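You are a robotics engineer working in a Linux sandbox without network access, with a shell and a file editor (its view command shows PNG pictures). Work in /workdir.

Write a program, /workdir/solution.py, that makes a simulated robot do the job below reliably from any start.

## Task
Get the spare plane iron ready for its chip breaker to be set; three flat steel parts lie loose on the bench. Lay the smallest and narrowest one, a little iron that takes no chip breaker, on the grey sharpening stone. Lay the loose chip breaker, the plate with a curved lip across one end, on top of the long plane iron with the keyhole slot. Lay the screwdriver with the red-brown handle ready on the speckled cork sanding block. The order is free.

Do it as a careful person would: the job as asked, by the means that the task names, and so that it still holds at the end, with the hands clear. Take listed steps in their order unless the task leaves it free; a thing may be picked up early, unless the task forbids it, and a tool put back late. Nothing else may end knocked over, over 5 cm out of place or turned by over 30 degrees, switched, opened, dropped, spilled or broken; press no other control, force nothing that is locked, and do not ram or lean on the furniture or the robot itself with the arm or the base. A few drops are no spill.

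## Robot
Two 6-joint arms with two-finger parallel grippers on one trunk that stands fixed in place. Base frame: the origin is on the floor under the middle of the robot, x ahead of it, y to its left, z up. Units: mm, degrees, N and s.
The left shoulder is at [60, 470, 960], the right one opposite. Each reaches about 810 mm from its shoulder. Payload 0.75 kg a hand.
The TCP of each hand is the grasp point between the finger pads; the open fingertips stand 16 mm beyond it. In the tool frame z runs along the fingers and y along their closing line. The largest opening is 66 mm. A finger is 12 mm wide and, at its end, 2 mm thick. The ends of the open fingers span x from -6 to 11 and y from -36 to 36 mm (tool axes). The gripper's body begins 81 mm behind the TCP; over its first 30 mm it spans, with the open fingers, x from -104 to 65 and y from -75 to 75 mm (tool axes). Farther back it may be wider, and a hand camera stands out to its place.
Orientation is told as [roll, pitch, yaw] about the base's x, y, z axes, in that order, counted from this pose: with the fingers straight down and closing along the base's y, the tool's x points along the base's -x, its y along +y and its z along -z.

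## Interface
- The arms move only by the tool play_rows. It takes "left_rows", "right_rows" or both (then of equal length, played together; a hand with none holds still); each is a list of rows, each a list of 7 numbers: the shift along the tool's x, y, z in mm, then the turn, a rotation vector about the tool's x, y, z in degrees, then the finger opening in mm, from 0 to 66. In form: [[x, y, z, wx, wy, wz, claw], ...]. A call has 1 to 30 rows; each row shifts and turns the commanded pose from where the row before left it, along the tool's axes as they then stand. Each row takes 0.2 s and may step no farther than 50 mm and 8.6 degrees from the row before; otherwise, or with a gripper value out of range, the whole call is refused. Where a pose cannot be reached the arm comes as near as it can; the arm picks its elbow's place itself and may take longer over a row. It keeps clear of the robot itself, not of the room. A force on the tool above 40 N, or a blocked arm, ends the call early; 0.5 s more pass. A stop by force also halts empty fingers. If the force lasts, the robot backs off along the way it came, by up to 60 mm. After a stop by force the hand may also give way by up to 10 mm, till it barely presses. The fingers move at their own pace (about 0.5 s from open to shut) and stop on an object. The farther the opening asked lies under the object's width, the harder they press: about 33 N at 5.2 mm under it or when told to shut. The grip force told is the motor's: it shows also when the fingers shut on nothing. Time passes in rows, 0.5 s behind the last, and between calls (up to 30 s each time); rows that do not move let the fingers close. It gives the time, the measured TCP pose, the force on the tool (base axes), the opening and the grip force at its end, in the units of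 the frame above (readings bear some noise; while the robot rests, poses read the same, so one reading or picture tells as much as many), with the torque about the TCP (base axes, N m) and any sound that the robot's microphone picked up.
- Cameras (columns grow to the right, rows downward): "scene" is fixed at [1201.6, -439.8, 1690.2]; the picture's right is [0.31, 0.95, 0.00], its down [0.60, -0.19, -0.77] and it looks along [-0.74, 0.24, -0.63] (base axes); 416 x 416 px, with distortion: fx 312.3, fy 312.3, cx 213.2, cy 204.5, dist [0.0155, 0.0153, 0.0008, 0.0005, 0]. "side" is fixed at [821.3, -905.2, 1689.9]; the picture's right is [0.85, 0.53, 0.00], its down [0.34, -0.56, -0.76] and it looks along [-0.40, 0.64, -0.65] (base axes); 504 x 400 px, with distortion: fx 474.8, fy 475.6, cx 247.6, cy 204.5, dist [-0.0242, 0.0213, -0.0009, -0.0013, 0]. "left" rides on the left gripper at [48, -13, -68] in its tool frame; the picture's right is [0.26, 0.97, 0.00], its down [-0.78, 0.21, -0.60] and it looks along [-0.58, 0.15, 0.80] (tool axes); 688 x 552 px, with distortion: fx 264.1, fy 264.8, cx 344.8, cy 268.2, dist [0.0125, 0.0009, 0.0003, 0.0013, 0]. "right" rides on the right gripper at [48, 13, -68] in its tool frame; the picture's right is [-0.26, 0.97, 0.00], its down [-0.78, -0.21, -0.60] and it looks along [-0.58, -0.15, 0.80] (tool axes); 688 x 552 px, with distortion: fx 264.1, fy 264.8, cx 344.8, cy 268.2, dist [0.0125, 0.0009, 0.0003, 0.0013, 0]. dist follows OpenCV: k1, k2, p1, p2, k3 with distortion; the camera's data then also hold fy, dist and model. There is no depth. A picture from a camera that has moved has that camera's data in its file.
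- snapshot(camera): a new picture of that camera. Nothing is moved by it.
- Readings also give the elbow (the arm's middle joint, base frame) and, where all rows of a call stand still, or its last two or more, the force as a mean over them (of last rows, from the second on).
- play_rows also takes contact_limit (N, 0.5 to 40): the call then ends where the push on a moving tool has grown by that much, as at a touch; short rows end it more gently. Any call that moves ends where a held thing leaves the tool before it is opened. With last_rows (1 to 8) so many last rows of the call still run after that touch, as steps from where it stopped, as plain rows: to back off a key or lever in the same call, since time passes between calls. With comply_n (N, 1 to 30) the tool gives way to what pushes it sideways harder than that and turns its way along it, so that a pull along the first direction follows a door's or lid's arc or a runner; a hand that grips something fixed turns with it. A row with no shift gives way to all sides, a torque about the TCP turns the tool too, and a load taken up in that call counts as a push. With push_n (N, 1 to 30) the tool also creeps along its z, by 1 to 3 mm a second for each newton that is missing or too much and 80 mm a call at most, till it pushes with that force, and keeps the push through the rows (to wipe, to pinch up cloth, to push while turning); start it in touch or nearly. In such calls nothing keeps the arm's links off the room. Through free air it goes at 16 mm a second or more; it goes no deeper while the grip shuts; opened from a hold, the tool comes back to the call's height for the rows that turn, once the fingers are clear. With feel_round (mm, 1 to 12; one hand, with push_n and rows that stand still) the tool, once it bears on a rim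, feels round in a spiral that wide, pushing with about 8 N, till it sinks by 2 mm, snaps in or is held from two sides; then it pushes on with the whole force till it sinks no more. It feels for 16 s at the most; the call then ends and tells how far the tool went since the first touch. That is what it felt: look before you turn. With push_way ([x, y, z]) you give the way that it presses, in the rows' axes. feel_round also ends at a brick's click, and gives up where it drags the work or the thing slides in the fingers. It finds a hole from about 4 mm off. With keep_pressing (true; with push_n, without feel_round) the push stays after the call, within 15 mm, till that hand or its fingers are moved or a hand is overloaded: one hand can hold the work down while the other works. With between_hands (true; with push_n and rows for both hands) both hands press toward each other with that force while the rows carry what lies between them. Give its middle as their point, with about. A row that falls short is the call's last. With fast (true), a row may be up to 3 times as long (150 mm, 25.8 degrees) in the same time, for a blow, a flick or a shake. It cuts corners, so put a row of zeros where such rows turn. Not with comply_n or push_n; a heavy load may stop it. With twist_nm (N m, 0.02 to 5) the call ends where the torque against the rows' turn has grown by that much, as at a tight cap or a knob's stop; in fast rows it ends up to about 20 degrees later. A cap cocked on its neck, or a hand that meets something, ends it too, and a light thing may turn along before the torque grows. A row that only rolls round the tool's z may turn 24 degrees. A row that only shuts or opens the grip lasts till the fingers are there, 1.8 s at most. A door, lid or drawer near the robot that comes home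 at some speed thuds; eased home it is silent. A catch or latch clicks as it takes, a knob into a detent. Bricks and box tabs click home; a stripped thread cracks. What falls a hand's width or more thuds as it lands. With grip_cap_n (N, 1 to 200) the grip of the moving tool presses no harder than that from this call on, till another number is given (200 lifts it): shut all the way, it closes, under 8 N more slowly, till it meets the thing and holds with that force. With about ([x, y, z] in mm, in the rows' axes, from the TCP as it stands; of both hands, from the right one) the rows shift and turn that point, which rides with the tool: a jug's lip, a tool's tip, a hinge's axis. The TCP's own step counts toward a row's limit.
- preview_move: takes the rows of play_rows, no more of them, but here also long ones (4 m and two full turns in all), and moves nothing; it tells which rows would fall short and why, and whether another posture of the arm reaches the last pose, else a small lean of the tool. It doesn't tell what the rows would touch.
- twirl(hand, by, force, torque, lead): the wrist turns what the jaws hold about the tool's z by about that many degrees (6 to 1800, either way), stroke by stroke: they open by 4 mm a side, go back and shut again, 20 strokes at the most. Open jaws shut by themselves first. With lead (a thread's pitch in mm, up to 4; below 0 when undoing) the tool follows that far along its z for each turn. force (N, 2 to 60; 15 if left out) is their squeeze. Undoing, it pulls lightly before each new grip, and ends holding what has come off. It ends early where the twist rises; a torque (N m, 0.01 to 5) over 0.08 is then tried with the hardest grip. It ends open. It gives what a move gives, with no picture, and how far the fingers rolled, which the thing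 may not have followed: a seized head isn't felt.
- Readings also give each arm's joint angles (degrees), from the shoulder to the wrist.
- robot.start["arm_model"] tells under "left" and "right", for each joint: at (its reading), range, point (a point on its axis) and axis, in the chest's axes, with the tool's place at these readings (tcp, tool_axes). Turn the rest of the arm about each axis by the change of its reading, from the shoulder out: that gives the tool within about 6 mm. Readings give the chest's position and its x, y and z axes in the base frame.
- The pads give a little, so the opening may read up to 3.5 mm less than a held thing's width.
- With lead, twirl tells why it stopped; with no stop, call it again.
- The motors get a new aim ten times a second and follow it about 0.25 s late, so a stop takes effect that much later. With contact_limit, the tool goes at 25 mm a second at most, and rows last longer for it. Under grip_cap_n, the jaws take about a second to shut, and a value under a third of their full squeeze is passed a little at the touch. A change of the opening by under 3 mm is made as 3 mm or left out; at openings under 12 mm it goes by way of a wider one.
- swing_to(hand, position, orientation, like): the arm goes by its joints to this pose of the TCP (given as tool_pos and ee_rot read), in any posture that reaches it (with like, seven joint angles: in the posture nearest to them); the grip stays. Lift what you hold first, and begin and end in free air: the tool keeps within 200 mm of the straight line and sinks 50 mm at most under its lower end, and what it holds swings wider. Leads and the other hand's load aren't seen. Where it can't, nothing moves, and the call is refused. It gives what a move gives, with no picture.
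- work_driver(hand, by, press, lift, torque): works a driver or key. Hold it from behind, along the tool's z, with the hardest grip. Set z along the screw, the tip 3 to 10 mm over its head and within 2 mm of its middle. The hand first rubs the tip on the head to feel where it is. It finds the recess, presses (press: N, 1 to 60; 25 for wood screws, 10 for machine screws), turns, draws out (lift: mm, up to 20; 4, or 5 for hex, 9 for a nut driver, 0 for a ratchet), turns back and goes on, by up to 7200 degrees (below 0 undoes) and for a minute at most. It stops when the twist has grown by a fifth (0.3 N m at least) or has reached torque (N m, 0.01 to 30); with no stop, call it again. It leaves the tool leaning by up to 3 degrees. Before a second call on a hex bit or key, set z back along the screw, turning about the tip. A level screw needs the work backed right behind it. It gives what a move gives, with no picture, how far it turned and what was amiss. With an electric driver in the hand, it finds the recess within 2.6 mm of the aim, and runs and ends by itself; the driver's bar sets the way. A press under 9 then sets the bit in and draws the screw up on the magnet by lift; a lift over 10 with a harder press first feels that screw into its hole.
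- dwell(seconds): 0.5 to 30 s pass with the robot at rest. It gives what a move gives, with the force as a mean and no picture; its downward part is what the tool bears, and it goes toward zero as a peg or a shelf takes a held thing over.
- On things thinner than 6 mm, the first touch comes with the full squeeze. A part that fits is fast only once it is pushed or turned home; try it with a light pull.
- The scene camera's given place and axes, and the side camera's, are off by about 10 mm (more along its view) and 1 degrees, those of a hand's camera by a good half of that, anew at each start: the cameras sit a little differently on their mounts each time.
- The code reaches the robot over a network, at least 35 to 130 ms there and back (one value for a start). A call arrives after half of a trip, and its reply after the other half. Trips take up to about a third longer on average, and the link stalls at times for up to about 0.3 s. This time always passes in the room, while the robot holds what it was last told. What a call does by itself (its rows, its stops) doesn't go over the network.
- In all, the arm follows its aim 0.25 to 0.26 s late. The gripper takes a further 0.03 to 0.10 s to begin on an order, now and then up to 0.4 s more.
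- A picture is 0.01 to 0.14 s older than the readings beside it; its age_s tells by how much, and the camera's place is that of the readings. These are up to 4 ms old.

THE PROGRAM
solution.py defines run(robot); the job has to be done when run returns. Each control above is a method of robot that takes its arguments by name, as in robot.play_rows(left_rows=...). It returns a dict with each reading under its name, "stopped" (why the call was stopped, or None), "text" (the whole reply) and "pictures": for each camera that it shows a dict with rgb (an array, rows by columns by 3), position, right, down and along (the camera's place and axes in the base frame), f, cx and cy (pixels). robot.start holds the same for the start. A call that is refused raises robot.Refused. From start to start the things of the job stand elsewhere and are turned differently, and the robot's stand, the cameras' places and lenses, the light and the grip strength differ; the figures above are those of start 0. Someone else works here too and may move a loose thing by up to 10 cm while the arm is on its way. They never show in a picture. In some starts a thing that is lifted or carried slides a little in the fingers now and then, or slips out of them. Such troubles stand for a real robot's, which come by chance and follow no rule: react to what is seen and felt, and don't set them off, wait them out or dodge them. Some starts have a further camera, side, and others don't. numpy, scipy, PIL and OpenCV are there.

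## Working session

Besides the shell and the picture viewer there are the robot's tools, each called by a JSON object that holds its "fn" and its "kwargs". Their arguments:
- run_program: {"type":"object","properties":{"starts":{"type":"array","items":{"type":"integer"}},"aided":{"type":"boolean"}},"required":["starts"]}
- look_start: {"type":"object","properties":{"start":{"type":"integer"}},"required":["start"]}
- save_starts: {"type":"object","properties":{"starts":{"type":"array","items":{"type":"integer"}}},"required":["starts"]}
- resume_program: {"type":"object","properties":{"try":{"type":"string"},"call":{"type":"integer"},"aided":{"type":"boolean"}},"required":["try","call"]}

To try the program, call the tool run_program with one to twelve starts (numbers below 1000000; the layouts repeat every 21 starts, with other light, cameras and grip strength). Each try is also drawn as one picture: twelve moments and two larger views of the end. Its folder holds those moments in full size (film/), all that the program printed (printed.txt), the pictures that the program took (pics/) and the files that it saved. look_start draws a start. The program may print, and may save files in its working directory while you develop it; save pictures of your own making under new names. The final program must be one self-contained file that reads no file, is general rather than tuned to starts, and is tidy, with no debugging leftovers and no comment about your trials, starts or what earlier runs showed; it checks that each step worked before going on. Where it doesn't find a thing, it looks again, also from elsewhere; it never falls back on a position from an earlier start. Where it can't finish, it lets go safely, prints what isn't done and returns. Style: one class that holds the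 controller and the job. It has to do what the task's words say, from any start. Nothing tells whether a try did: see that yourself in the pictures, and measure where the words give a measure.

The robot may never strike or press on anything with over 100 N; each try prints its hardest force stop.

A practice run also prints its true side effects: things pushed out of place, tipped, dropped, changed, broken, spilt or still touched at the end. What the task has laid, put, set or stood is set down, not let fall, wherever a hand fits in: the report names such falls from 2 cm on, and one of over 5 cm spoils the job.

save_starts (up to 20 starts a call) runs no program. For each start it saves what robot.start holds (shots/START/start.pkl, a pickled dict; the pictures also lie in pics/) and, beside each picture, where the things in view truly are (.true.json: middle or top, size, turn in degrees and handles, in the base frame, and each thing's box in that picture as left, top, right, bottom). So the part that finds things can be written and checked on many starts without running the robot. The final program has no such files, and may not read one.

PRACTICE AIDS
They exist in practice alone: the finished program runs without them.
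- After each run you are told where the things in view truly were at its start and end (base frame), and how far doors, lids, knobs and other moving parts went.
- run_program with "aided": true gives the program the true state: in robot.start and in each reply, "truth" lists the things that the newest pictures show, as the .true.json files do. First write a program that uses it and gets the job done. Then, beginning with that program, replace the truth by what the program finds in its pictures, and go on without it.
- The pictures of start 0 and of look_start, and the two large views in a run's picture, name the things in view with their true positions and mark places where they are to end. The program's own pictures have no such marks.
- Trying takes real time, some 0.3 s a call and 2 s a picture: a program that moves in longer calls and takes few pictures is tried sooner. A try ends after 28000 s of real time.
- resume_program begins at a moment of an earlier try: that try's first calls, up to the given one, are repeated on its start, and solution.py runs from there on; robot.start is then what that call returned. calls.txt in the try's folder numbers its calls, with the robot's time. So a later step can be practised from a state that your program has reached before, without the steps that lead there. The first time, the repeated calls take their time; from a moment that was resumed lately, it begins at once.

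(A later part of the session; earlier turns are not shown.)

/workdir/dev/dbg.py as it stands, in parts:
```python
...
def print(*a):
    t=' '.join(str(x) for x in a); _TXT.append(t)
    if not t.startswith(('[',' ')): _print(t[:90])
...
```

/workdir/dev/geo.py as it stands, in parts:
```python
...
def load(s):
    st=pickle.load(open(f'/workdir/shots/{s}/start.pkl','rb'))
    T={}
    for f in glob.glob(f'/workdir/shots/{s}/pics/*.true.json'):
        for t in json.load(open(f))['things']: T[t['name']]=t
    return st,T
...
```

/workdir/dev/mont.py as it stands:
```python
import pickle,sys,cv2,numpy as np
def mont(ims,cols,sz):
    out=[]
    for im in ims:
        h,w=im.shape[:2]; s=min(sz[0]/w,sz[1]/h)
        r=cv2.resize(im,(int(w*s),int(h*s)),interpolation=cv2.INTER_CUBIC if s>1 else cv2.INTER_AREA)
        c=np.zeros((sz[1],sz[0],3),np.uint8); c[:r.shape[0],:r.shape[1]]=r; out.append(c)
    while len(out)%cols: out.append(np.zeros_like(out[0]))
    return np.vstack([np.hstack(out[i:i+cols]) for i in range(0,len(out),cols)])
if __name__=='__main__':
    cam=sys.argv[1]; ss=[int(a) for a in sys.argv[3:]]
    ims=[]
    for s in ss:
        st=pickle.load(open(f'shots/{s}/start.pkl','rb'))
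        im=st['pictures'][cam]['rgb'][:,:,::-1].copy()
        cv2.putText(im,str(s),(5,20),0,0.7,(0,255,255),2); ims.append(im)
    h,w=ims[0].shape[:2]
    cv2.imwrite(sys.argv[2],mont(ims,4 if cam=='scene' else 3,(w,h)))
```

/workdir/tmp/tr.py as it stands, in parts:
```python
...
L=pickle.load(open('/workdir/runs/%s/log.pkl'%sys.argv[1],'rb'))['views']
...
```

View /workdir/tmp/m1.png

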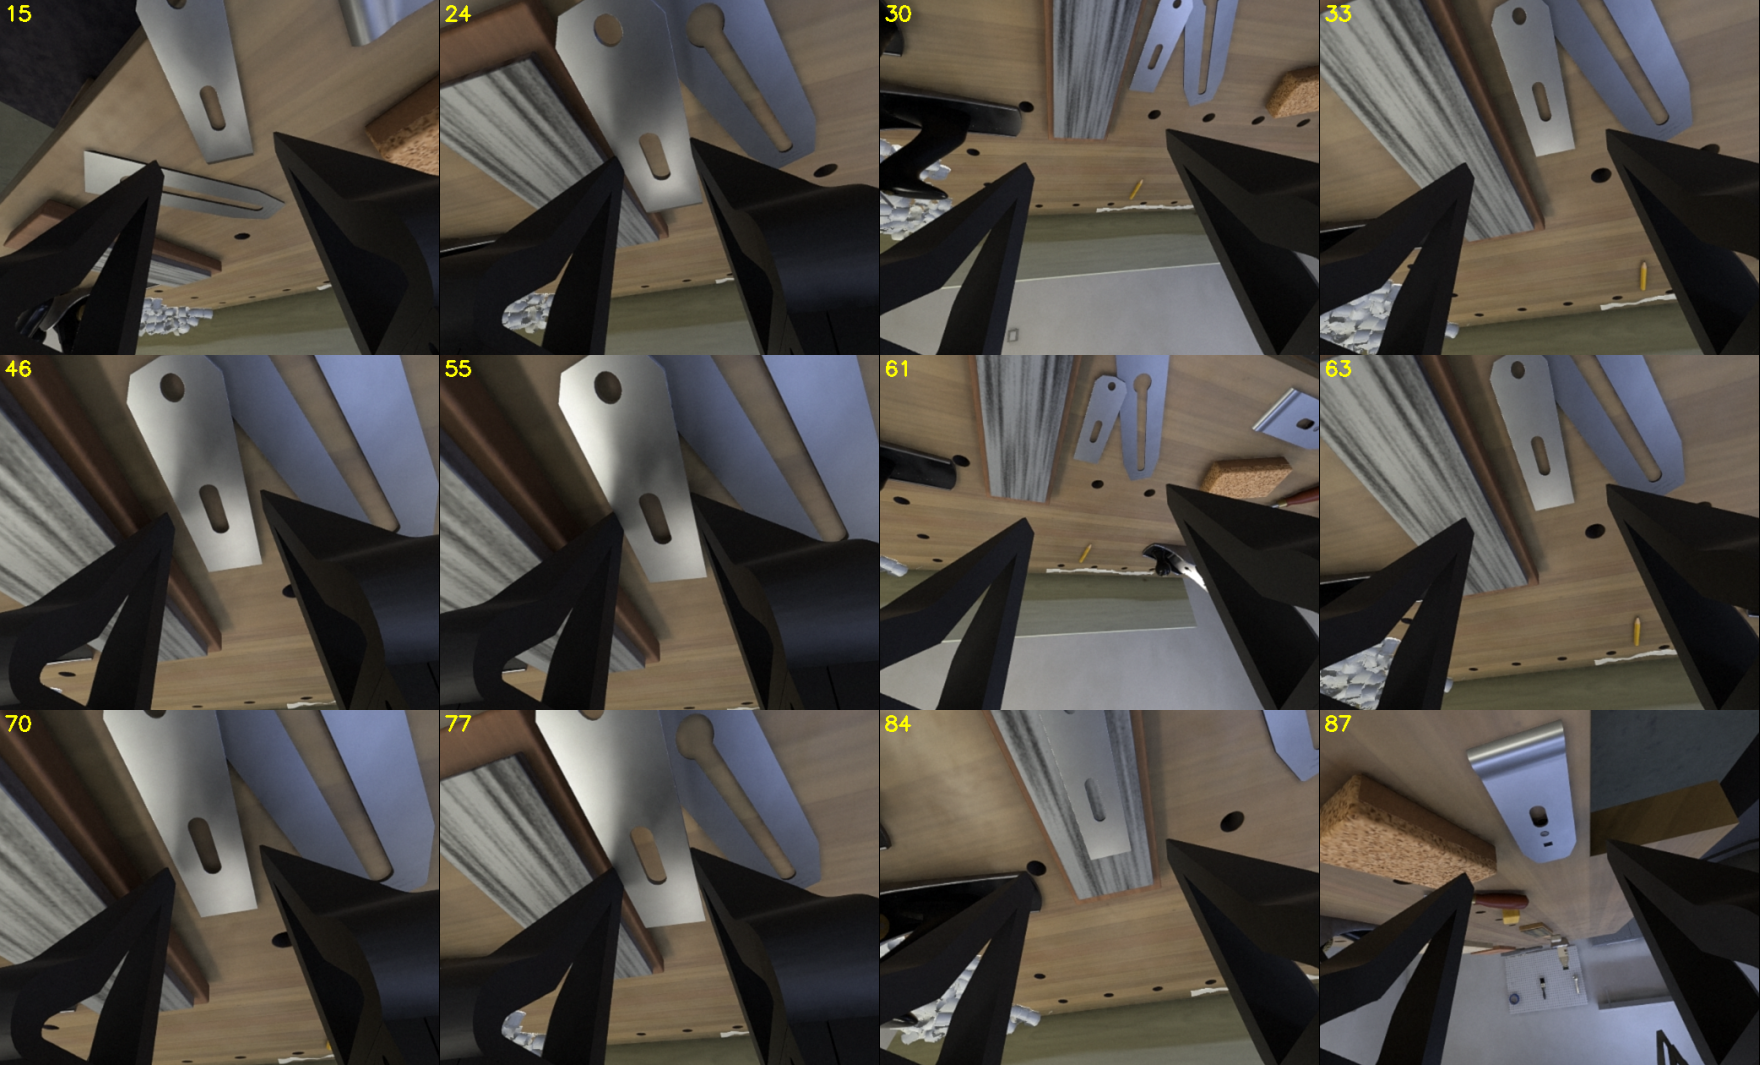

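```bash
cd /workdir && cat tmp/tr.py; python - <<'E'
import pickle,glob,os,re,sys
sys.path.insert(0,'/workdir')
tot=0; drops={'little iron':0,'chip breaker':0,'screwdriver':0}
for d in sorted(glob.glob('runs/0*_start*')):
    f=d+'/log.pkl'
    if not os.path.exists(f): continue
    try: L=pickle.load(open(f,'rb'))
    except Exception as e: continue
    V=L['views'] if isinstance(L,dict) and 'views' in L else L
    mx={}
    try:
        for r in V:
            for t in r.get('truth') or []:
                if t['name'] in('block plane iron','spare chip breaker','spare iron') and not (r.get('held')):
                    mx[t['name']]=max(mx.get(t['name'],0),t.get('tilt',0))
    except Exception as e: continue
    tot+=1
    txt=open(d+'/dbg.txt').read() if os.path.exists(d+'/dbg.txt') else ''
    cur=None; n={}
    for l in txt.split('\n'):
        m=re.search(r'== grasp (.*)',l)
        if m: cur=m.group(1).strip()
        if 'transfer failed' in l and ('DROP' in l or 'left the tool' in l) and cur: drops[cur]+=1
    big={k:v for k,v in mx.items() if v>25}
    if big: print(d,big)
print(tot,drops)
E
```

```text
import pickle,sys
L=pickle.load(open('/workdir/runs/%s/log.pkl'%sys.argv[1],'rb'))['views']
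last={}
for r in L:
    for t in r['truth'] or []:
        if 'yaw' in t and any(k in t['name'] for k in sys.argv[2:]):
            c=[round(x) for x in t['centre']]+[round(t['yaw'])]
            if t['name'] not in last or max(abs(a-b) for a,b in zip(c,last[t['name']]))>2: print(r['n'],r['tag'][:18],t['name'][-12:],c); last[t['name']]=c
runs/016_start39 {'spare chip breaker': 72}
runs/023_start89 {'block plane iron': 34}
80 {'little iron': 51, 'chip breaker': 56, 'screwdriver': 55}
```

{"fn": "run_program", "kwargs": {"starts": [1231,1232,1233,1234,1235,1236,1237,1238,1239,1240,1241], "aided": false}}

```text
start 1231: the program ran to its end; ended at 111 s after 78 calls; force stops 0; side effects: none; picture: runs/027_start1231/film.png
truly, at the start (base frame, mm): block plane iron middle [440.0, -59.0, 881.0], turned 66.0 degrees; diamond sharpening stone middle [540.0, -270.0, 893.0], turned 90.0 degrees; spare chip breaker middle [440.0, 73.0, 888.0], turned 0.0 degrees; spare iron middle [504.0, -132.0, 881.0], turned -63.0 degrees; chip breaker screwdriver middle [560.0, 218.0, 890.0], turned 50.0 degrees; sanding block middle [535.0, 63.0, 895.0], turned 108.0 degrees; spare chip breaker screw middle [440.0, 92.0, 883.0], turned to 179.9 degrees (shut 0.0, open 180.0); beeswax block middle [560.0, 350.0, 891.0], turned 70.0 degrees; smoothing plane lateral lever middle [515.0, -515.0, 985.0], turned to 0.0 degrees (shut -24.0, open 24.0); smoothing plane cam lever middle [512.0, -538.0, 988.0], turned to -0.0 degrees (shut 0.0, open 95.0)
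truly, at the end (base frame, mm): block plane iron middle [539.0, -266.0, 907.0], turned 90.0 degrees; diamond sharpening stone middle [540.0, -270.0, 893.0], turned 90.0 degrees; spare chip breaker middle [499.0, -133.0, 891.0], turned -64.0 degrees; spare iron middle [504.0, -132.0, 881.0], turned -63.0 degrees; chip breaker screwdriver middle [535.0, 49.0, 920.0], turned 27.0 degrees; sanding block middle [535.0, 63.0, 895.0], turned 108.0 degrees; smoothing plane lateral lever middle [515.0, -515.0, 985.0], turned to 0.0 degrees (shut -24.0, open 24.0); smoothing plane cam lever middle [512.0, -538.0, 988.0], turned to -0.0 degrees (shut 0.0, open 95.0); smoothing plane iron middle [508.0, -559.0, 950.0], turned -8.0 degrees; smoothing plane depth wheel middle [510.0, -546.0, 914.0], turned to 60.0 degrees (shut -120.0, open 240.0); smoothing plane middle [507.0, -566.0, 942.0], turned -8.0 degrees; smoothing plane lever cap middle [505.0, -585.0, 939.0], turned -8.0 degrees; jack plane lateral lever middle [616.0, -492.0, 986.0], turned to 0.0 degrees (shut -24.0, open 24.0); smoothing plane chip breaker middle [505.0, -583.0, 932.0], turned -8.0 degrees; jack plane cam lever middle [613.0, -515.0, 988.0], turned to -0.0 degrees (shut 0.0, open 95.0); beeswax block middle [560.0, 350.0, 891.0], turned 70.0 degrees
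truly, parts that move: spare chip breaker screw turns from 0 (shut) to 180 (open) degrees: 179.9 at the start, 179.9 to 179.9 on the way, 179.9 at the end; smoothing plane lateral lever turns from -24 (shut) to 24 (open) degrees: 0 at the start, 0 to 0 on the way, 0 at the end; smoothing plane cam lever turns from 0 (shut) to 95 (open) degrees: -0 at the start, -0 to -0 on the way, -0 at the end; jack plane lateral lever turns from -24 (shut) to 24 (open) degrees: 0 at the start, 0 to 0 on the way, 0 at the end; jack plane cam lever turns from 0 (shut) to 95 (open) degrees: -0 at the start, -0 to -0 on the way, -0 at the end; smoothing plane depth wheel turns from -120 (shut) to 240 (open) degrees: 60 at the start, 60 to 60 on the way, 60 at the end; short jack plane depth wheel turns from -120 (shut) to 240 (open) degrees: 60 at the start, 60 to 60 on the way, 60 at the end; short jack plane cam lever turns from 0 (shut) to 95 (open) degrees: -0 at the start, -0 to -0 on the way, -0 at the end
done

start 1232: the program ran to its end; ended at 212 s after 141 calls; force stops 0; side effects: none; picture: runs/027_start1232/film.png
truly, at the start (base frame, mm): block plane iron middle [487.0, -3.0, 881.0], turned -49.0 degrees; diamond sharpening stone middle [553.0, -232.0, 893.0], turned -91.0 degrees; spare chip breaker middle [440.0, 123.0, 888.0], turned 0.0 degrees; spare iron middle [504.0, -82.0, 881.0], turned -63.0 degrees; chip breaker screwdriver middle [418.0, 284.0, 890.0], turned -45.0 degrees; sanding block middle [609.0, 126.0, 895.0], turned 1.0 degrees; spare chip breaker screw middle [440.0, 142.0, 883.0], turned to 179.9 degrees (shut 0.0, open 180.0); smoothing plane lateral lever middle [515.0, -465.0, 985.0], turned to 0.0 degrees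 (shut -24.0, open 24.0); beeswax block middle [560.0, 400.0, 891.0], turned 70.0 degrees; smoothing plane cam lever middle [512.0, -488.0, 988.0], turned to -0.0 degrees (shut 0.0, open 95.0); jack plane lateral lever middle [616.0, -442.0, 986.0], turned to 0.0 degrees (shut -24.0, open 24.0); smoothing plane iron middle [508.0, -509.0, 950.0], turned -8.0 degrees; smoothing plane middle [507.0, -516.0, 942.0], turned -8.0 degrees; jack plane cam lever middle [613.0, -465.0, 988.0], turned to -0.0 degrees (shut 0.0, open 95.0); smoothing plane lever cap middle [505.0, -535.0, 939.0], turned -8.0 degrees
truly, at the end (base frame, mm): block plane iron middle [550.0, -223.0, 907.0], turned -92.0 degrees; diamond sharpening stone middle [553.0, -232.0, 893.0], turned -91.0 degrees; spare chip breaker middle [497.0, -82.0, 891.0], turned -63.0 degrees; spare iron middle [504.0, -82.0, 881.0], turned -63.0 degrees; chip breaker screwdriver middle [622.0, 132.0, 920.0], turned 81.0 degrees; sanding block middle [609.0, 126.0, 895.0], turned 2.0 degrees; smoothing plane lateral lever middle [515.0, -465.0, 985.0], turned to 0.0 degrees (shut -24.0, open 24.0); smoothing plane cam lever middle [512.0, -488.0, 988.0], turned to -0.0 degrees (shut 0.0, open 95.0); smoothing plane iron middle [508.0, -509.0, 950.0], turned -8.0 degrees; smoothing plane lever cap middle [505.0, -535.0, 939.0], turned -8.0 degrees; smoothing plane middle [507.0, -516.0, 942.0], turned -8.0 degrees; smoothing plane depth wheel middle [510.0, -496.0, 914.0], turned to 60.0 degrees (shut -120.0, open 240.0); smoothing plane chip breaker middle [505.0, -533.0, 932.0], turned -8.0 degrees; jack plane cam lever middle [613.0, -465.0, 988.0], turned to -0.0 degrees (shut 0.0, open 95.0); jack plane lateral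 lever middle [616.0, -442.0, 986.0], turned to 0.0 degrees (shut -24.0, open 24.0); beeswax block middle [560.0, 400.0, 891.0], turned 70.0 degrees
truly, parts that move: spare chip breaker screw turns from 0 (shut) to 180 (open) degrees: 179.9 at the start, 178.9 to 180 on the way, 178.9 at the end; smoothing plane lateral lever turns from -24 (shut) to 24 (open) degrees: 0 at the start, 0 to 0 on the way, 0 at the end; smoothing plane cam lever turns from 0 (shut) to 95 (open) degrees: -0 at the start, -0 to -0 on the way, -0 at the end; jack plane lateral lever turns from -24 (shut) to 24 (open) degrees: 0 at the start, 0 to 0 on the way, 0 at the end; jack plane cam lever turns from 0 (shut) to 95 (open) degrees: -0 at the start, -0 to -0 on the way, -0 at the end; smoothing plane depth wheel turns from -120 (shut) to 240 (open) degrees: 60 at the start, 60 to 60 on the way, 60 at the end; jack plane depth wheel turns from -120 (shut) to 240 (open) degrees: 60 at the start, 60 to 60 on the way, 60 at the end; short jack plane cam lever turns from 0 (shut) to 95 (open) degrees: -0 at the start, -0 to -0 on the way, -0 at the end
transfer failed: it has moved
transfer failed: stopped in row 16 (left hand): the held thing left the tool
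transfer failed: stopped in row 6 (left hand): the held thing left the tool
done

start 1233: the program ran to its end; ended at 189 s after 125 calls; force stops 0; side effects: none; picture: runs/027_start1233/film.png
truly, at the start (base frame, mm): block plane iron middle [453.0, -7.0, 881.0], turned -118.0 degrees; diamond sharpening stone middle [500.0, -233.0, 893.0], turned 88.0 degrees; spare chip breaker middle [440.0, 123.0, 888.0], turned 0.0 degrees; spare iron middle [504.0, -82.0, 881.0], turned -63.0 degrees; chip breaker screwdriver middle [456.0, 312.0, 890.0], turned -82.0 degrees; sanding block middle [589.0, 49.0, 895.0], turned -10.0 degrees; spare chip breaker screw middle [440.0, 142.0, 883.0], turned to 179.9 degrees (shut 0.0, open 180.0); beeswax block middle [560.0, 400.0, 891.0], turned 70.0 degrees; smoothing plane lateral lever middle [515.0, -465.0, 985.0], turned to 0.0 degrees (shut -24.0, open 24.0)
truly, at the end (base frame, mm): block plane iron middle [500.0, -231.0, 907.0], turned 86.0 degrees; diamond sharpening stone middle [500.0, -233.0, 893.0], turned 88.0 degrees; spare chip breaker middle [497.0, -89.0, 891.0], turned -63.0 degrees; spare iron middle [504.0, -82.0, 881.0], turned -63.0 degrees; chip breaker screwdriver middle [603.0, 49.0, 920.0], turned 69.0 degrees; sanding block middle [589.0, 49.0, 895.0], turned -10.0 degrees; smoothing plane lateral lever middle [515.0, -465.0, 985.0], turned to 0.0 degrees (shut -24.0, open 24.0); smoothing plane cam lever middle [512.0, -488.0, 988.0], turned to -0.0 degrees (shut 0.0, open 95.0); smoothing plane iron middle [508.0, -509.0, 950.0], turned -8.0 degrees; smoothing plane lever cap middle [505.0, -535.0, 939.0], turned -8.0 degrees; smoothing plane middle [507.0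, -516.0, 942.0], turned -8.0 degrees; smoothing plane depth wheel middle [510.0, -496.0, 914.0], turned to 60.0 degrees (shut -120.0, open 240.0); smoothing plane chip breaker middle [505.0, -533.0, 932.0], turned -8.0 degrees; jack plane cam lever middle [613.0, -465.0, 988.0], turned to -0.0 degrees (shut 0.0, open 95.0); jack plane lateral lever middle [616.0, -442.0, 986.0], turned to 0.0 degrees (shut -24.0, open 24.0); beeswax block middle [560.0, 400.0, 891.0], turned 70.0 degrees
truly, parts that move: spare chip breaker screw turns from 0 (shut) to 180 (open) degrees: 179.9 at the start, 178.5 to 179.9 on the way, 179.2 at the end; smoothing plane lateral lever turns from -24 (shut) to 24 (open) degrees: 0 at the start, 0 to 0 on the way, 0 at the end; smoothing plane cam lever turns from 0 (shut) to 95 (open) degrees: -0 at the start, -0 to -0 on the way, -0 at the end; smoothing plane depth wheel turns from -120 (shut) to 240 (open) degrees: 60 at the start, 60 to 60 on the way, 60 at the end; jack plane cam lever turns from 0 (shut) to 95 (open) degrees: -0 at the start, -0 to -0 on the way, -0 at the end; jack plane lateral lever turns from -24 (shut) to 24 (open) degrees: 0 at the start, 0 to 0 on the way, 0 at the end; short jack plane cam lever turns from 0 (shut) to 95 (open) degrees: -0 at the start, -0 to -0 on the way, -0 at the end; short jack plane depth wheel turns from -120 (shut) to 240 (open) degrees: 60 at the start, 60 to 60 on the way, 60 at the end
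transfer failed: stopped in row 15 (left hand): the held thing left the tool
done

start 1234: the program ran to its end; ended at 195 s after 137 calls; force stops 0; side effects: none; picture: runs/027_start1234/film.png
truly, at the start (base frame, mm): block plane iron middle [510.0, 30.0, 881.0], turned -59.0 degrees; diamond sharpening stone middle [559.0, -168.0, 893.0], turned 98.0 degrees; spare chip breaker middle [440.0, 173.0, 888.0], turned 0.0 degrees; spare iron middle [504.0, -32.0, 881.0], turned -63.0 degrees; chip breaker screwdriver middle [483.0, 310.0, 890.0], turned 92.0 degrees; sanding block middle [549.0, 165.0, 895.0], turned -14.0 degrees; spare chip breaker screw middle [440.0, 192.0, 883.0], turned to 179.9 degrees (shut 0.0, open 180.0); beeswax block middle [560.0, 450.0, 891.0], turned 70.0 degrees; smoothing plane lateral lever middle [515.0, -415.0, 985.0], turned to 0.0 degrees (shut -24.0, open 24.0)
truly, at the end (base frame, mm): block plane iron middle [559.0, -166.0, 907.0], turned -82.0 degrees; diamond sharpening stone middle [559.0, -168.0, 893.0], turned 98.0 degrees; spare chip breaker middle [495.0, -34.0, 891.0], turned -63.0 degrees; spare iron middle [504.0, -32.0, 881.0], turned -63.0 degrees; chip breaker screwdriver middle [530.0, 170.0, 920.0], turned -104.0 degrees; sanding block middle [549.0, 166.0, 895.0], turned -14.0 degrees; smoothing plane cam lever middle [512.0, -438.0, 988.0], turned to -0.0 degrees (shut 0.0, open 95.0); smoothing plane lateral lever middle [515.0, -415.0, 985.0], turned to 0.0 degrees (shut -24.0, open 24.0); smoothing plane iron middle [508.0, -459.0, 950.0], turned -8.0 degrees; smoothing plane lever cap middle [505.0, -485.0, 939.0], turned -8.0 degrees; smoothing plane chip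 breaker middle [505.0, -483.0, 932.0], turned -8.0 degrees; smoothing plane middle [507.0, -466.0, 942.0], turned -8.0 degrees; smoothing plane depth wheel middle [510.0, -446.0, 914.0], turned to 60.0 degrees (shut -120.0, open 240.0); jack plane cam lever middle [613.0, -415.0, 988.0], turned to -0.0 degrees (shut 0.0, open 95.0); jack plane lateral lever middle [616.0, -392.0, 986.0], turned to 0.0 degrees (shut -24.0, open 24.0); beeswax block middle [560.0, 450.0, 891.0], turned 70.0 degrees
truly, parts that move: spare chip breaker screw turns from 0 (shut) to 180 (open) degrees: 179.9 at the start, 178.3 to 179.9 on the way, 178.4 at the end; smoothing plane lateral lever turns from -24 (shut) to 24 (open) degrees: 0 at the start, 0 to 0 on the way, 0 at the end; jack plane cam lever turns from 0 (shut) to 95 (open) degrees: -0 at the start, -0 to -0 on the way, -0 at the end; jack plane lateral lever turns from -24 (shut) to 24 (open) degrees: 0 at the start, 0 to 0 on the way, 0 at the end; smoothing plane cam lever turns from 0 (shut) to 95 (open) degrees: -0 at the start, -0 to -0 on the way, -0 at the end; smoothing plane depth wheel turns from -120 (shut) to 240 (open) degrees: 60 at the start, 60 to 60 on the way, 60 at the end; short jack plane depth wheel turns from -120 (shut) to 240 (open) degrees: 60 at the start, 60 to 60 on the way, 60 at the end; short jack plane cam lever turns from 0 (shut) to 95 (open) degrees: -0 at the start, -0 to -0 on the way, -0 at the end
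transfer failed: the cork block isn't where it was
done

start 1235: the program ran to its end; ended at 216 s after 141 calls; force stops 0; side effects: none; picture: runs/027_start1235/film.png
truly, at the start (base frame, mm): block plane iron middle [518.0, -10.0, 881.0], turned -128.0 degrees; diamond sharpening stone middle [540.0, -218.0, 893.0], turned 86.0 degrees; spare chip breaker middle [490.0, 123.0, 888.0], turned 0.0 degrees; spare iron middle [554.0, -82.0, 881.0], turned -63.0 degrees; chip breaker screwdriver middle [487.0, 399.0, 890.0], turned 168.0 degrees; sanding block middle [594.0, 121.0, 895.0], turned 128.0 degrees; spare chip breaker screw middle [490.0, 142.0, 883.0], turned to 179.9 degrees (shut 0.0, open 180.0); smoothing plane cam lever middle [562.0, -488.0, 988.0], turned to -0.0 degrees (shut 0.0, open 95.0); beeswax block middle [610.0, 400.0, 891.0], turned 70.0 degrees; smoothing plane depth wheel middle [560.0, -496.0, 914.0], turned to 60.0 degrees (shut -120.0, open 240.0); smoothing plane iron middle [558.0, -509.0, 950.0], turned -8.0 degrees; smoothing plane middle [557.0, -516.0, 942.0], turned -8.0 degrees
truly, at the end (base frame, mm): block plane iron middle [544.0, -214.0, 907.0], turned 86.0 degrees; diamond sharpening stone middle [540.0, -218.0, 893.0], turned 86.0 degrees; spare chip breaker middle [547.0, -85.0, 890.0], turned -63.0 degrees; spare iron middle [554.0, -82.0, 881.0], turned -63.0 degrees; chip breaker screwdriver middle [600.0, 110.0, 920.0], turned 48.0 degrees; sanding block middle [594.0, 121.0, 895.0], turned 128.0 degrees; smoothing plane cam lever middle [562.0, -488.0, 988.0], turned to -0.0 degrees (shut 0.0, open 95.0); smoothing plane iron middle [558.0, -509.0, 950.0], turned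 -8.0 degrees; smoothing plane lever cap middle [555.0, -535.0, 939.0], turned -8.0 degrees; smoothing plane middle [557.0, -516.0, 942.0], turned -8.0 degrees; smoothing plane depth wheel middle [560.0, -496.0, 914.0], turned to 60.0 degrees (shut -120.0, open 240.0); smoothing plane chip breaker middle [555.0, -533.0, 932.0], turned -8.0 degrees; jack plane cam lever middle [663.0, -465.0, 988.0], turned to -0.0 degrees (shut 0.0, open 95.0); beeswax block middle [610.0, 400.0, 891.0], turned 70.0 degrees; jack plane iron middle [659.0, -485.0, 950.0], turned -9.0 degrees; jack plane lever cap middle [655.0, -511.0, 939.0], turned -9.0 degrees
truly, parts that move: spare chip breaker screw turns from 0 (shut) to 180 (open) degrees: 179.9 at the start, 179.8 to 180 on the way, 180 at the end; smoothing plane cam lever turns from 0 (shut) to 95 (open) degrees: -0 at the start, -0 to -0 on the way, -0 at the end; smoothing plane depth wheel turns from -120 (shut) to 240 (open) degrees: 60 at the start, 60 to 60 on the way, 60 at the end; smoothing plane lateral lever turns from -24 (shut) to 24 (open) degrees: 0 at the start, 0 to 0 on the way, 0 at the end; jack plane cam lever turns from 0 (shut) to 95 (open) degrees: -0 at the start, -0 to -0 on the way, -0 at the end; jack plane lateral lever turns from -24 (shut) to 24 (open) degrees: 0 at the start, 0 to 0 on the way, 0 at the end; jack plane depth wheel turns from -120 (shut) to 240 (open) degrees: 60 at the start, 60 to 60 on the way, 60 at the end; short jack plane cam lever turns from 0 (shut) to 95 (open) degrees: -0 at the start, -0 to -0 on the way, -0 at the end
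transfer failed: it has moved
done

start 1236: the program ran to its end; ended at 164 s after 114 calls; force stops 0; side effects: block iron tipped; stone was pushed out of place; picture: runs/027_start1236/film.png
truly, at the start (base frame, mm): block plane iron middle [434.0, -76.0, 881.0], turned -18.0 degrees; diamond sharpening stone middle [540.0, -270.0, 893.0], turned 90.0 degrees; spare chip breaker middle [440.0, 73.0, 888.0], turned 0.0 degrees; spare iron middle [504.0, -132.0, 881.0], turned -63.0 degrees; chip breaker screwdriver middle [356.0, 274.0, 890.0], turned -76.0 degrees; sanding block middle [555.0, 73.0, 895.0], turned -137.0 degrees; spare chip breaker screw middle [440.0, 92.0, 883.0], turned to 179.9 degrees (shut 0.0, open 180.0); beeswax block middle [560.0, 350.0, 891.0], turned 70.0 degrees
truly, at the end (base frame, mm): block plane iron middle [613.0, -291.0, 907.0], turned 89.0 degrees; diamond sharpening stone middle [621.0, -298.0, 893.0], turned 90.0 degrees; spare chip breaker middle [498.0, -142.0, 890.0], turned -61.0 degrees; spare iron middle [506.0, -139.0, 881.0], turned -61.0 degrees; chip breaker screwdriver middle [559.0, 65.0, 920.0], turned 94.0 degrees; sanding block middle [555.0, 73.0, 895.0], turned -137.0 degrees; smoothing plane lateral lever middle [515.0, -515.0, 985.0], turned to 0.0 degrees (shut -24.0, open 24.0); smoothing plane cam lever middle [512.0, -538.0, 988.0], turned to -0.0 degrees (shut 0.0, open 95.0); smoothing plane iron middle [508.0, -559.0, 950.0], turned -8.0 degrees; smoothing plane depth wheel middle [510.0, -546.0, 914.0], turned to 60.0 degrees (shut -120.0, open 240.0); smoothing plane middle [507.0, -566.0, 942.0], turned -8.0 degrees; smoothing plane lever cap middle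 [505.0, -585.0, 939.0], turned -8.0 degrees; smoothing plane chip breaker middle [505.0, -583.0, 932.0], turned -8.0 degrees; jack plane cam lever middle [613.0, -515.0, 988.0], turned to -0.0 degrees (shut 0.0, open 95.0); beeswax block middle [560.0, 350.0, 891.0], turned 70.0 degrees; jack plane iron middle [609.0, -535.0, 950.0], turned -9.0 degrees
truly, parts that move: spare chip breaker screw turns from 0 (shut) to 180 (open) degrees: 179.9 at the start, 178.7 to 179.9 on the way, 178.8 at the end; smoothing plane depth wheel turns from -120 (shut) to 240 (open) degrees: 60 at the start, 60 to 60 on the way, 60 at the end; jack plane lateral lever turns from -24 (shut) to 24 (open) degrees: 0 at the start, 0 to 0 on the way, 0 at the end; jack plane cam lever turns from 0 (shut) to 95 (open) degrees: -0 at the start, -0 to -0 on the way, -0 at the end; smoothing plane lateral lever turns from -24 (shut) to 24 (open) degrees: 0 at the start, 0 to 0 on the way, 0 at the end; jack plane depth wheel turns from -120 (shut) to 240 (open) degrees: 60 at the start, 60 to 60 on the way, 60 at the end; short jack plane depth wheel turns from -120 (shut) to 240 (open) degrees: 60 at the start, 60 to 60 on the way, 60 at the end; short jack plane cam lever turns from 0 (shut) to 95 (open) degrees: -0 at the start, -0 to -0 on the way, -0 at the end
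transfer failed: stopped in row 5 (right hand): the held thing left the tool
transfer failed: stopped in row 5 (right hand): the held thing left the tool
done

start 1237: the program ran to its end; ended at 123 s after 80 calls; force stops 0; side effects: none; picture: runs/027_start1237/film.png
truly, at the start (base frame, mm): block plane iron middle [463.0, -73.0, 881.0], turned 117.0 degrees; diamond sharpening stone middle [540.0, -270.0, 893.0], turned 90.0 degrees; spare chip breaker middle [440.0, 73.0, 888.0], turned 0.0 degrees; spare iron middle [504.0, -132.0, 881.0], turned -63.0 degrees; chip breaker screwdriver middle [423.0, 274.0, 890.0], turned -169.0 degrees; sanding block middle [548.0, 220.0, 895.0], turned -138.0 degrees; spare chip breaker screw middle [440.0, 92.0, 883.0], turned to 179.9 degrees (shut 0.0, open 180.0); beeswax block middle [560.0, 350.0, 891.0], turned 70.0 degrees; smoothing plane lateral lever middle [515.0, -515.0, 985.0], turned to 0.0 degrees (shut -24.0, open 24.0); smoothing plane cam lever middle [512.0, -538.0, 988.0], turned to -0.0 degrees (shut 0.0, open 95.0)
truly, at the end (base frame, mm): block plane iron middle [543.0, -262.0, 907.0], turned 90.0 degrees; diamond sharpening stone middle [540.0, -270.0, 893.0], turned 90.0 degrees; spare chip breaker middle [499.0, -137.0, 891.0], turned -62.0 degrees; spare iron middle [506.0, -136.0, 881.0], turned -61.0 degrees; chip breaker screwdriver middle [554.0, 229.0, 920.0], turned 122.0 degrees; sanding block middle [548.0, 220.0, 895.0], turned -138.0 degrees; smoothing plane lateral lever middle [515.0, -515.0, 985.0], turned to 0.0 degrees (shut -24.0, open 24.0); smoothing plane cam lever middle [512.0, -538.0, 988.0], turned to -0.0 degrees (shut 0.0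, open 95.0); smoothing plane iron middle [508.0, -559.0, 950.0], turned -8.0 degrees; smoothing plane depth wheel middle [510.0, -546.0, 914.0], turned to 60.0 degrees (shut -120.0, open 240.0); smoothing plane middle [507.0, -566.0, 942.0], turned -8.0 degrees; smoothing plane lever cap middle [505.0, -585.0, 939.0], turned -8.0 degrees; smoothing plane chip breaker middle [505.0, -583.0, 932.0], turned -8.0 degrees; jack plane cam lever middle [613.0, -515.0, 988.0], turned to -0.0 degrees (shut 0.0, open 95.0); beeswax block middle [560.0, 350.0, 891.0], turned 70.0 degrees; jack plane iron middle [609.0, -535.0, 950.0], turned -9.0 degrees
truly, parts that move: spare chip breaker screw turns from 0 (shut) to 180 (open) degrees: 179.9 at the start, 179.5 to 179.9 on the way, 179.5 at the end; smoothing plane lateral lever turns from -24 (shut) to 24 (open) degrees: 0 at the start, 0 to 0 on the way, 0 at the end; smoothing plane cam lever turns from 0 (shut) to 95 (open) degrees: -0 at the start, -0 to -0 on the way, -0 at the end; smoothing plane depth wheel turns from -120 (shut) to 240 (open) degrees: 60 at the start, 60 to 60 on the way, 60 at the end; jack plane cam lever turns from 0 (shut) to 95 (open) degrees: -0 at the start, -0 to -0 on the way, -0 at the end; jack plane lateral lever turns from -24 (shut) to 24 (open) degrees: 0 at the start, 0 to 0 on the way, 0 at the end; short jack plane depth wheel turns from -120 (shut) to 240 (open) degrees: 60 at the start, 60 to 60 on the way, 60 at the end; short jack plane cam lever turns from 0 (shut) to 95 (open) degrees: -0 at the start, -0 to -0 on the way, -0 at the end
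done

start 1238: the program ran to its end; ended at 274 s after 176 calls; force stops 0; side effects: none; picture: runs/027_start1238/film.png
truly, at the start (base frame, mm): block plane iron middle [451.0, 73.0, 881.0], turned 92.0 degrees; diamond sharpening stone middle [492.0, -170.0, 893.0], turned 86.0 degrees; spare chip breaker middle [440.0, 173.0, 888.0], turned 0.0 degrees; spare iron middle [504.0, -32.0, 881.0], turned -63.0 degrees; chip breaker screwdriver middle [565.0, 338.0, 890.0], turned -62.0 degrees; sanding block middle [610.0, 207.0, 895.0], turned 139.0 degrees; spare chip breaker screw middle [440.0, 192.0, 883.0], turned to 179.9 degrees (shut 0.0, open 180.0); beeswax block middle [560.0, 450.0, 891.0], turned 70.0 degrees
truly, at the end (base frame, mm): block plane iron middle [489.0, -165.0, 907.0], turned -93.0 degrees; diamond sharpening stone middle [492.0, -170.0, 893.0], turned 86.0 degrees; spare chip breaker middle [493.0, -35.0, 891.0], turned -62.0 degrees; spare iron middle [504.0, -32.0, 881.0], turned -63.0 degrees; chip breaker screwdriver middle [601.0, 211.0, 920.0], turned -121.0 degrees; sanding block middle [610.0, 207.0, 895.0], turned 139.0 degrees; smoothing plane cam lever middle [512.0, -438.0, 988.0], turned to -0.0 degrees (shut 0.0, open 95.0); smoothing plane lateral lever middle [515.0, -415.0, 985.0], turned to 0.0 degrees (shut -24.0, open 24.0); smoothing plane iron middle [508.0, -459.0, 950.0], turned -8.0 degrees; smoothing plane lever cap middle [505.0, -485.0, 939.0], turned -8.0 degrees; smoothing plane chip breaker middle [505.0, -483.0, 932.0], turned -8.0 degrees; smoothing plane middle [507.0, -466.0, 942.0], turned -8.0 degrees; smoothing plane depth wheel middle [510.0, -446.0, 914.0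], turned to 60.0 degrees (shut -120.0, open 240.0); jack plane cam lever middle [613.0, -415.0, 988.0], turned to -0.0 degrees (shut 0.0, open 95.0); jack plane lateral lever middle [616.0, -392.0, 986.0], turned to 0.0 degrees (shut -24.0, open 24.0); beeswax block middle [560.0, 450.0, 891.0], turned 70.0 degrees
truly, parts that move: spare chip breaker screw turns from 0 (shut) to 180 (open) degrees: 179.9 at the start, 177 to 180 on the way, 177 at the end; smoothing plane cam lever turns from 0 (shut) to 95 (open) degrees: -0 at the start, -0 to -0 on the way, -0 at the end; smoothing plane lateral lever turns from -24 (shut) to 24 (open) degrees: 0 at the start, 0 to 0 on the way, 0 at the end; smoothing plane depth wheel turns from -120 (shut) to 240 (open) degrees: 60 at the start, 60 to 60 on the way, 60 at the end; jack plane cam lever turns from 0 (shut) to 95 (open) degrees: -0 at the start, -0 to -0 on the way, -0 at the end; short jack plane depth wheel turns from -120 (shut) to 240 (open) degrees: 60 at the start, 60 to 60 on the way, 60 at the end; short jack plane cam lever turns from 0 (shut) to 95 (open) degrees: -0 at the start, -0 to -0 on the way, -0 at the end; short jack plane lateral lever turns from -24 (shut) to 24 (open) degrees: 0 at the start, 0 to 0 on the way, 0 at the end
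transfer failed: stopped in row 7 (left hand): the held thing left the tool
done

start 1239: the program ran to its end; ended at 209 s after 144 calls; force stops 0; side effects: none; picture: runs/027_start1239/film.png
truly, at the start (base frame, mm): block plane iron middle [514.0, -26.0, 881.0], turned -71.0 degrees; diamond sharpening stone middle [540.0, -220.0, 893.0], turned 90.0 degrees; spare chip breaker middle [440.0, 123.0, 888.0], turned 0.0 degrees; spare iron middle [504.0, -82.0, 883.0], turned -63.0 degrees; chip breaker screwdriver middle [651.0, 264.0, 890.0], turned 88.0 degrees; sanding block middle [538.0, 89.0, 895.0], turned -171.0 degrees; spare chip breaker screw middle [440.0, 142.0, 883.0], turned to 179.9 degrees (shut 0.0, open 180.0); smoothing plane lever cap middle [505.0, -535.0, 939.0], turned -8.0 degrees; smoothing plane chip breaker middle [505.0, -533.0, 932.0], turned -8.0 degrees; poplar batten middle [549.0, -636.0, 884.0], turned -7.0 degrees; smoothing plane iron middle [508.0, -509.0, 950.0], turned -8.0 degrees; smoothing plane cam lever middle [512.0, -488.0, 988.0], turned to -0.0 degrees (shut 0.0, open 95.0); smoothing plane middle [507.0, -516.0, 942.0], turned -8.0 degrees; smoothing plane depth wheel middle [510.0, -496.0, 914.0], turned to 60.0 degrees (shut -120.0, open 240.0); smoothing plane lateral lever middle [515.0, -465.0, 985.0], turned to 0.0 degrees (shut -24.0, open 24.0); jack plane lever cap middle [605.0, -511.0, 939.0], turned -9.0 degrees
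truly, at the end (base frame, mm): block plane iron middle [539.0, -214.0, 907.0], turned -91.0 degrees; diamond sharpening stone middle [540.0, -220.0, 893.0], turned 90.0 degrees; spare chip breaker middle [498.0, -88.0, 891.0], turned -63.0 degrees; spare iron middle [505.0, -82.0, 881.0], turned -63.0 degrees; chip breaker screwdriver middle [549.0, 97.0, 920.0], turned 89.0 degrees; sanding block middle [538.0, 89.0, 895.0], turned -171.0 degrees; smoothing plane lateral lever middle [515.0, -465.0, 985.0], turned to 0.0 degrees (shut -24.0, open 24.0); smoothing plane cam lever middle [512.0, -488.0, 988.0], turned to -0.0 degrees (shut 0.0, open 95.0); smoothing plane iron middle [508.0, -509.0, 950.0], turned -8.0 degrees; smoothing plane lever cap middle [505.0, -535.0, 939.0], turned -8.0 degrees; smoothing plane middle [507.0, -516.0, 942.0], turned -8.0 degrees; smoothing plane depth wheel middle [510.0, -496.0, 914.0], turned to 60.0 degrees (shut -120.0, open 240.0); smoothing plane chip breaker middle [505.0, -533.0, 932.0], turned -8.0 degrees; jack plane cam lever middle [613.0, -465.0, 988.0], turned to -0.0 degrees (shut 0.0, open 95.0); jack plane lateral lever middle [616.0, -442.0, 986.0], turned to 0.0 degrees (shut -24.0, open 24.0); beeswax block middle [560.0, 400.0, 891.0], turned 70.0 degrees
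truly, parts that move: spare chip breaker screw turns from 0 (shut) to 180 (open) degrees: 179.9 at the start, 178.5 to 179.9 on the way, 178.6 at the end; smoothing plane cam lever turns from 0 (shut) to 95 (open) degrees: -0 at the start, -0 to -0 on the way, -0 at the end; smoothing plane depth wheel turns from -120 (shut) to 240 (open) degrees: 60 at the start, 60 to 60 on the way, 60 at the end; smoothing plane lateral lever turns from -24 (shut) to 24 (open) degrees: 0 at the start, 0 to 0 on the way, 0 at the end; jack plane cam lever turns from 0 (shut) to 95 (open) degrees: -0 at the start, -0 to -0 on the way, -0 at the end; jack plane lateral lever turns from -24 (shut) to 24 (open) degrees: 0 at the start, 0 to 0 on the way, 0 at the end; jack plane depth wheel turns from -120 (shut) to 240 (open) degrees: 60 at the start, 60 to 60 on the way, 60 at the end; short jack plane cam lever turns from 0 (shut) to 95 (open) degrees: -0 at the start, -0 to -0 on the way, -0 at the end
transfer failed: stopped in row 8 (left hand): the held thing left the tool
done

start 1240: the program ran to its end; ended at 152 s after 108 calls; force stops 0; side effects: none; picture: runs/027_start1240/film.png
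truly, at the start (base frame, mm): block plane iron middle [499.0, -17.0, 881.0], turned -89.0 degrees; diamond sharpening stone middle [540.0, -220.0, 893.0], turned 90.0 degrees; spare chip breaker middle [440.0, 123.0, 888.0], turned 0.0 degrees; spare iron middle [504.0, -82.0, 881.0], turned -63.0 degrees; chip breaker screwdriver middle [519.0, 298.0, 890.0], turned 109.0 degrees; sanding block middle [584.0, 78.0, 895.0], turned 167.0 degrees; spare chip breaker screw middle [440.0, 142.0, 883.0], turned to 179.9 degrees (shut 0.0, open 180.0); beeswax block middle [560.0, 400.0, 891.0], turned 70.0 degrees; smoothing plane lateral lever middle [515.0, -465.0, 985.0], turned to 0.0 degrees (shut -24.0, open 24.0); short jack plane cam lever middle [806.0, 254.0, 985.0], turned to -0.0 degrees (shut 0.0, open 95.0); short jack plane lateral lever middle [807.0, 277.0, 983.0], turned to 0.0 degrees (shut -24.0, open 24.0)
truly, at the end (base frame, mm): block plane iron middle [536.0, -212.0, 907.0], turned -90.0 degrees; diamond sharpening stone middle [540.0, -220.0, 893.0], turned 90.0 degrees; spare chip breaker middle [497.0, -85.0, 891.0], turned -63.0 degrees; spare iron middle [504.0, -82.0, 881.0], turned -63.0 degrees; chip breaker screwdriver middle [597.0, 76.0, 920.0], turned 67.0 degrees; sanding block middle [584.0, 78.0, 895.0], turned 167.0 degrees; smoothing plane lateral lever middle [515.0, -465.0, 985.0], turned to 0.0 degrees (shut -24.0, open 24.0); smoothing plane cam lever middle [512.0, -488.0, 988.0], turned to -0.0 degrees (shut 0.0, open 95.0); smoothing plane iron middle [508.0, -509.0, 950.0], turned -8.0 degrees; smoothing plane lever cap middle [505.0, -535.0, 939.0], turned -8.0 degrees; smoothing plane middle [507.0, -516.0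, 942.0], turned -8.0 degrees; smoothing plane depth wheel middle [510.0, -496.0, 914.0], turned to 60.0 degrees (shut -120.0, open 240.0); smoothing plane chip breaker middle [505.0, -533.0, 932.0], turned -8.0 degrees; jack plane cam lever middle [613.0, -465.0, 988.0], turned to -0.0 degrees (shut 0.0, open 95.0); beeswax block middle [560.0, 400.0, 891.0], turned 70.0 degrees; jack plane iron middle [609.0, -485.0, 950.0], turned -9.0 degrees
truly, parts that move: spare chip breaker screw turns from 0 (shut) to 180 (open) degrees: 179.9 at the start, 179.3 to 179.9 on the way, 179.5 at the end; smoothing plane lateral lever turns from -24 (shut) to 24 (open) degrees: 0 at the start, 0 to 0 on the way, 0 at the end; short jack plane cam lever turns from 0 (shut) to 95 (open) degrees: -0 at the start, -0 to -0 on the way, -0 at the end; short jack plane lateral lever turns from -24 (shut) to 24 (open) degrees: 0 at the start, 0 to 0 on the way, 0 at the end; smoothing plane cam lever turns from 0 (shut) to 95 (open) degrees: -0 at the start, -0 to -0 on the way, -0 at the end; smoothing plane depth wheel turns from -120 (shut) to 240 (open) degrees: 60 at the start, 60 to 60 on the way, 60 at the end; jack plane cam lever turns from 0 (shut) to 95 (open) degrees: -0 at the start, -0 to -0 on the way, -0 at the end; jack plane lateral lever turns from -24 (shut) to 24 (open) degrees: 0 at the start, 0 to 0 on the way, 0 at the end
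done

start 1241: the program ran to its end; ended at 246 s after 170 calls; force stops 0; side effects: none; picture: runs/027_start1241/film.png
truly, at the start (base frame, mm): block plane iron middle [507.0, 119.0, 881.0], turned -2.0 degrees; diamond sharpening stone middle [511.0, -216.0, 893.0], turned -84.0 degrees; spare chip breaker middle [440.0, 123.0, 888.0], turned 0.0 degrees; spare iron middle [504.0, -82.0, 881.0], turned -63.0 degrees; chip breaker screwdriver middle [447.0, 284.0, 890.0], turned -179.0 degrees; sanding block middle [617.0, 125.0, 895.0], turned 168.0 degrees; spare chip breaker screw middle [440.0, 142.0, 883.0], turned to 179.9 degrees (shut 0.0, open 180.0); beeswax block middle [560.0, 400.0, 891.0], turned 70.0 degrees; smoothing plane lateral lever middle [515.0, -465.0, 985.0], turned to 0.0 degrees (shut -24.0, open 24.0); smoothing plane cam lever middle [512.0, -488.0, 988.0], turned to -0.0 degrees (shut 0.0, open 95.0); smoothing plane depth wheel middle [510.0, -496.0, 914.0], turned to 60.0 degrees (shut -120.0, open 240.0); smoothing plane iron middle [508.0, -509.0, 950.0], turned -8.0 degrees; smoothing plane middle [507.0, -516.0, 942.0], turned -8.0 degrees; jack plane cam lever middle [613.0, -465.0, 988.0], turned to -0.0 degrees (shut 0.0, open 95.0)
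truly, at the end (base frame, mm): block plane iron middle [507.0, -214.0, 907.0], turned -83.0 degrees; diamond sharpening stone middle [511.0, -216.0, 893.0], turned -84.0 degrees; spare chip breaker middle [495.0, -86.0, 890.0], turned -63.0 degrees; spare iron middle [504.0, -82.0, 881.0], turned -63.0 degrees; chip breaker screwdriver middle [630.0, 123.0, 920.0], turned 67.0 degrees; sanding block middle [617.0, 125.0, 895.0], turned 168.0 degrees; smoothing plane lateral lever middle [515.0, -465.0, 985.0], turned to 0.0 degrees (shut -24.0, open 24.0); smoothing plane cam lever middle [512.0, -488.0, 988.0], turned to -0.0 degrees (shut 0.0, open 95.0); smoothing plane iron middle [508.0, -509.0, 950.0], turned -8.0 degrees; smoothing plane lever cap middle [505.0, -535.0, 939.0], turned -8.0 degrees; smoothing plane middle [507.0, -516.0, 942.0], turned -8.0 degrees; smoothing plane depth wheel middle [510.0, -496.0, 914.0], turned to 60.0 degrees (shut -120.0, open 240.0); smoothing plane chip breaker middle [505.0, -533.0, 932.0], turned -8.0 degrees; jack plane cam lever middle [613.0, -465.0, 988.0], turned to -0.0 degrees (shut 0.0, open 95.0); beeswax block middle [560.0, 400.0, 891.0], turned 70.0 degrees; jack plane iron middle [609.0, -485.0, 950.0], turned -9.0 degrees
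truly, parts that move: spare chip breaker screw turns from 0 (shut) to 180 (open) degrees: 179.9 at the start, 179.4 to 180 on the way, 179.9 at the end; smoothing plane lateral lever turns from -24 (shut) to 24 (open) degrees: 0 at the start, 0 to 0 on the way, 0 at the end; smoothing plane cam lever turns from 0 (shut) to 95 (open) degrees: -0 at the start, -0 to -0 on the way, -0 at the end; smoothing plane depth wheel turns from -120 (shut) to 240 (open) degrees: 60 at the start, 60 to 60 on the way, 60 at the end; jack plane cam lever turns from 0 (shut) to 95 (open) degrees: -0 at the start, -0 to -0 on the way, -0 at the end; short jack plane depth wheel turns from -120 (shut) to 240 (open) degrees: 60 at the start, 60 to 60 on the way, 60 at the end; short jack plane cam lever turns from 0 (shut) to 95 (open) degrees: -0 at the start, -0 to -0 on the way, -0 at the end; short jack plane lateral lever turns from -24 (shut) to 24 (open) degrees: 0 at the start, 0 to 0 on the way, 0 at the end
transfer failed: stopped in row 5 (left hand): the held thing left the tool
transfer failed: stopped in row 6 (right hand): the held thing left the tool
transfer failed: stopped in row 7 (left hand): the held thing left the tool
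transfer failed: stopped in row 8 (left hand): the held thing left the tool
done
```

```bash
cd /workdir && ls runs/027_start1236/pics | grep png | tr '\n' ' '; head -64 runs/027_start1236/calls.txt | tr '\n' ';'; python - <<'E'
import sys,glob; sys.path.insert(0,'dev')
import cv2
from mont import mont
ims=[]
for f in sorted(glob.glob('runs/027_start1236/pics/*_right.png'))[1:21]:
    im=cv2.imread(f)[20:440,84:604].copy(); cv2.putText(im,f.split('/')[-1][:3],(5,24),0,0.8,(0,255,255),2); ims.append(im)
cv2.imwrite('tmp/m1.png',mont(ims,5,(380,307)))
E
```

```text
000_left.png 000_right.png 000_scene.png 000_side.png 005_left.png 009_right.png 013_left.png 017_right.png 020_right.png 022_right.png 025_right.png 027_right.png 030_right.png 036_right.png 038_right.png 042_right.png 044_right.png 047_right.png 049_right.png 051_right.png 059_right.png 061_right.png 065_right.png 071_right.png 073_right.png 075_right.png 081_right.png 084_right.png 087_right.png 089_right.png 092_right.png 094_right.png 097_right.png 104_right.png 110_left.png 113_left.png 115_left.png 118_left.png 120_left.png 124_left.png 131_left.png 135_right.png 137_right.png 1 1.6 s swing_to;2 3.1 s swing_to;3 5.1 s play_rows;4 5.2 s snapshot;5 10.7 s play_rows;6 12.7 s play_rows;7 12.7 s snapshot;8 16.9 s play_rows;9 18.5 s play_rows;10 18.5 s snapshot;11 20.9 s play_rows;12 23.9 s play_rows;13 23.9 s snapshot;14 25.9 s play_rows;15 27.0 s play_rows;16 27.1 s snapshot;17 28.8 s play_rows;18 28.8 s snapshot;19 30.5 s play_rows;20 30.5 s snapshot;21 32.4 s play_rows;22 32.5 s snapshot;23 37.1 s play_rows;24 37.2 s snapshot;25 39.6 s play_rows;26 40.4 s swing_to;27 41.2 s play_rows;28 43.2 s play_rows;29 43.3 s snapshot;30 45.9 s play_rows;31 46.0 s snapshot;32 49.2 s play_rows;33 50.4 s play_rows;34 50.4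 s snapshot;35 52.5 s play_rows;36 52.6 s snapshot;37 54.8 s play_rows;38 54.9 s snapshot;39 56.9 s play_rows;40 56.9 s snapshot;41 59.0 s play_rows;42 59.0 s snapshot;43 61.4 s play_rows;44 62.8 s play_rows;45 63.8 s play_rows;46 65.5 s play_rows;47 66.7 s play_rows;48 66.7 s snapshot;49 71.3 s play_rows;50 71.4 s snapshot;51 73.0 s play_rows;52 74.2 s play_rows;53 74.2 s snapshot;54 75.9 s play_rows;55 77.0 s play_rows;56 78.0 s play_rows;57 78.9 s play_rows;58 79.0 s snapshot;59 80.8 s play_rows;60 80.8 s snapshot;61 82.3 s play_rows;62 82.4 s snapshot;63 84.1 s play_rows;64 84.9 s swing_to;
```

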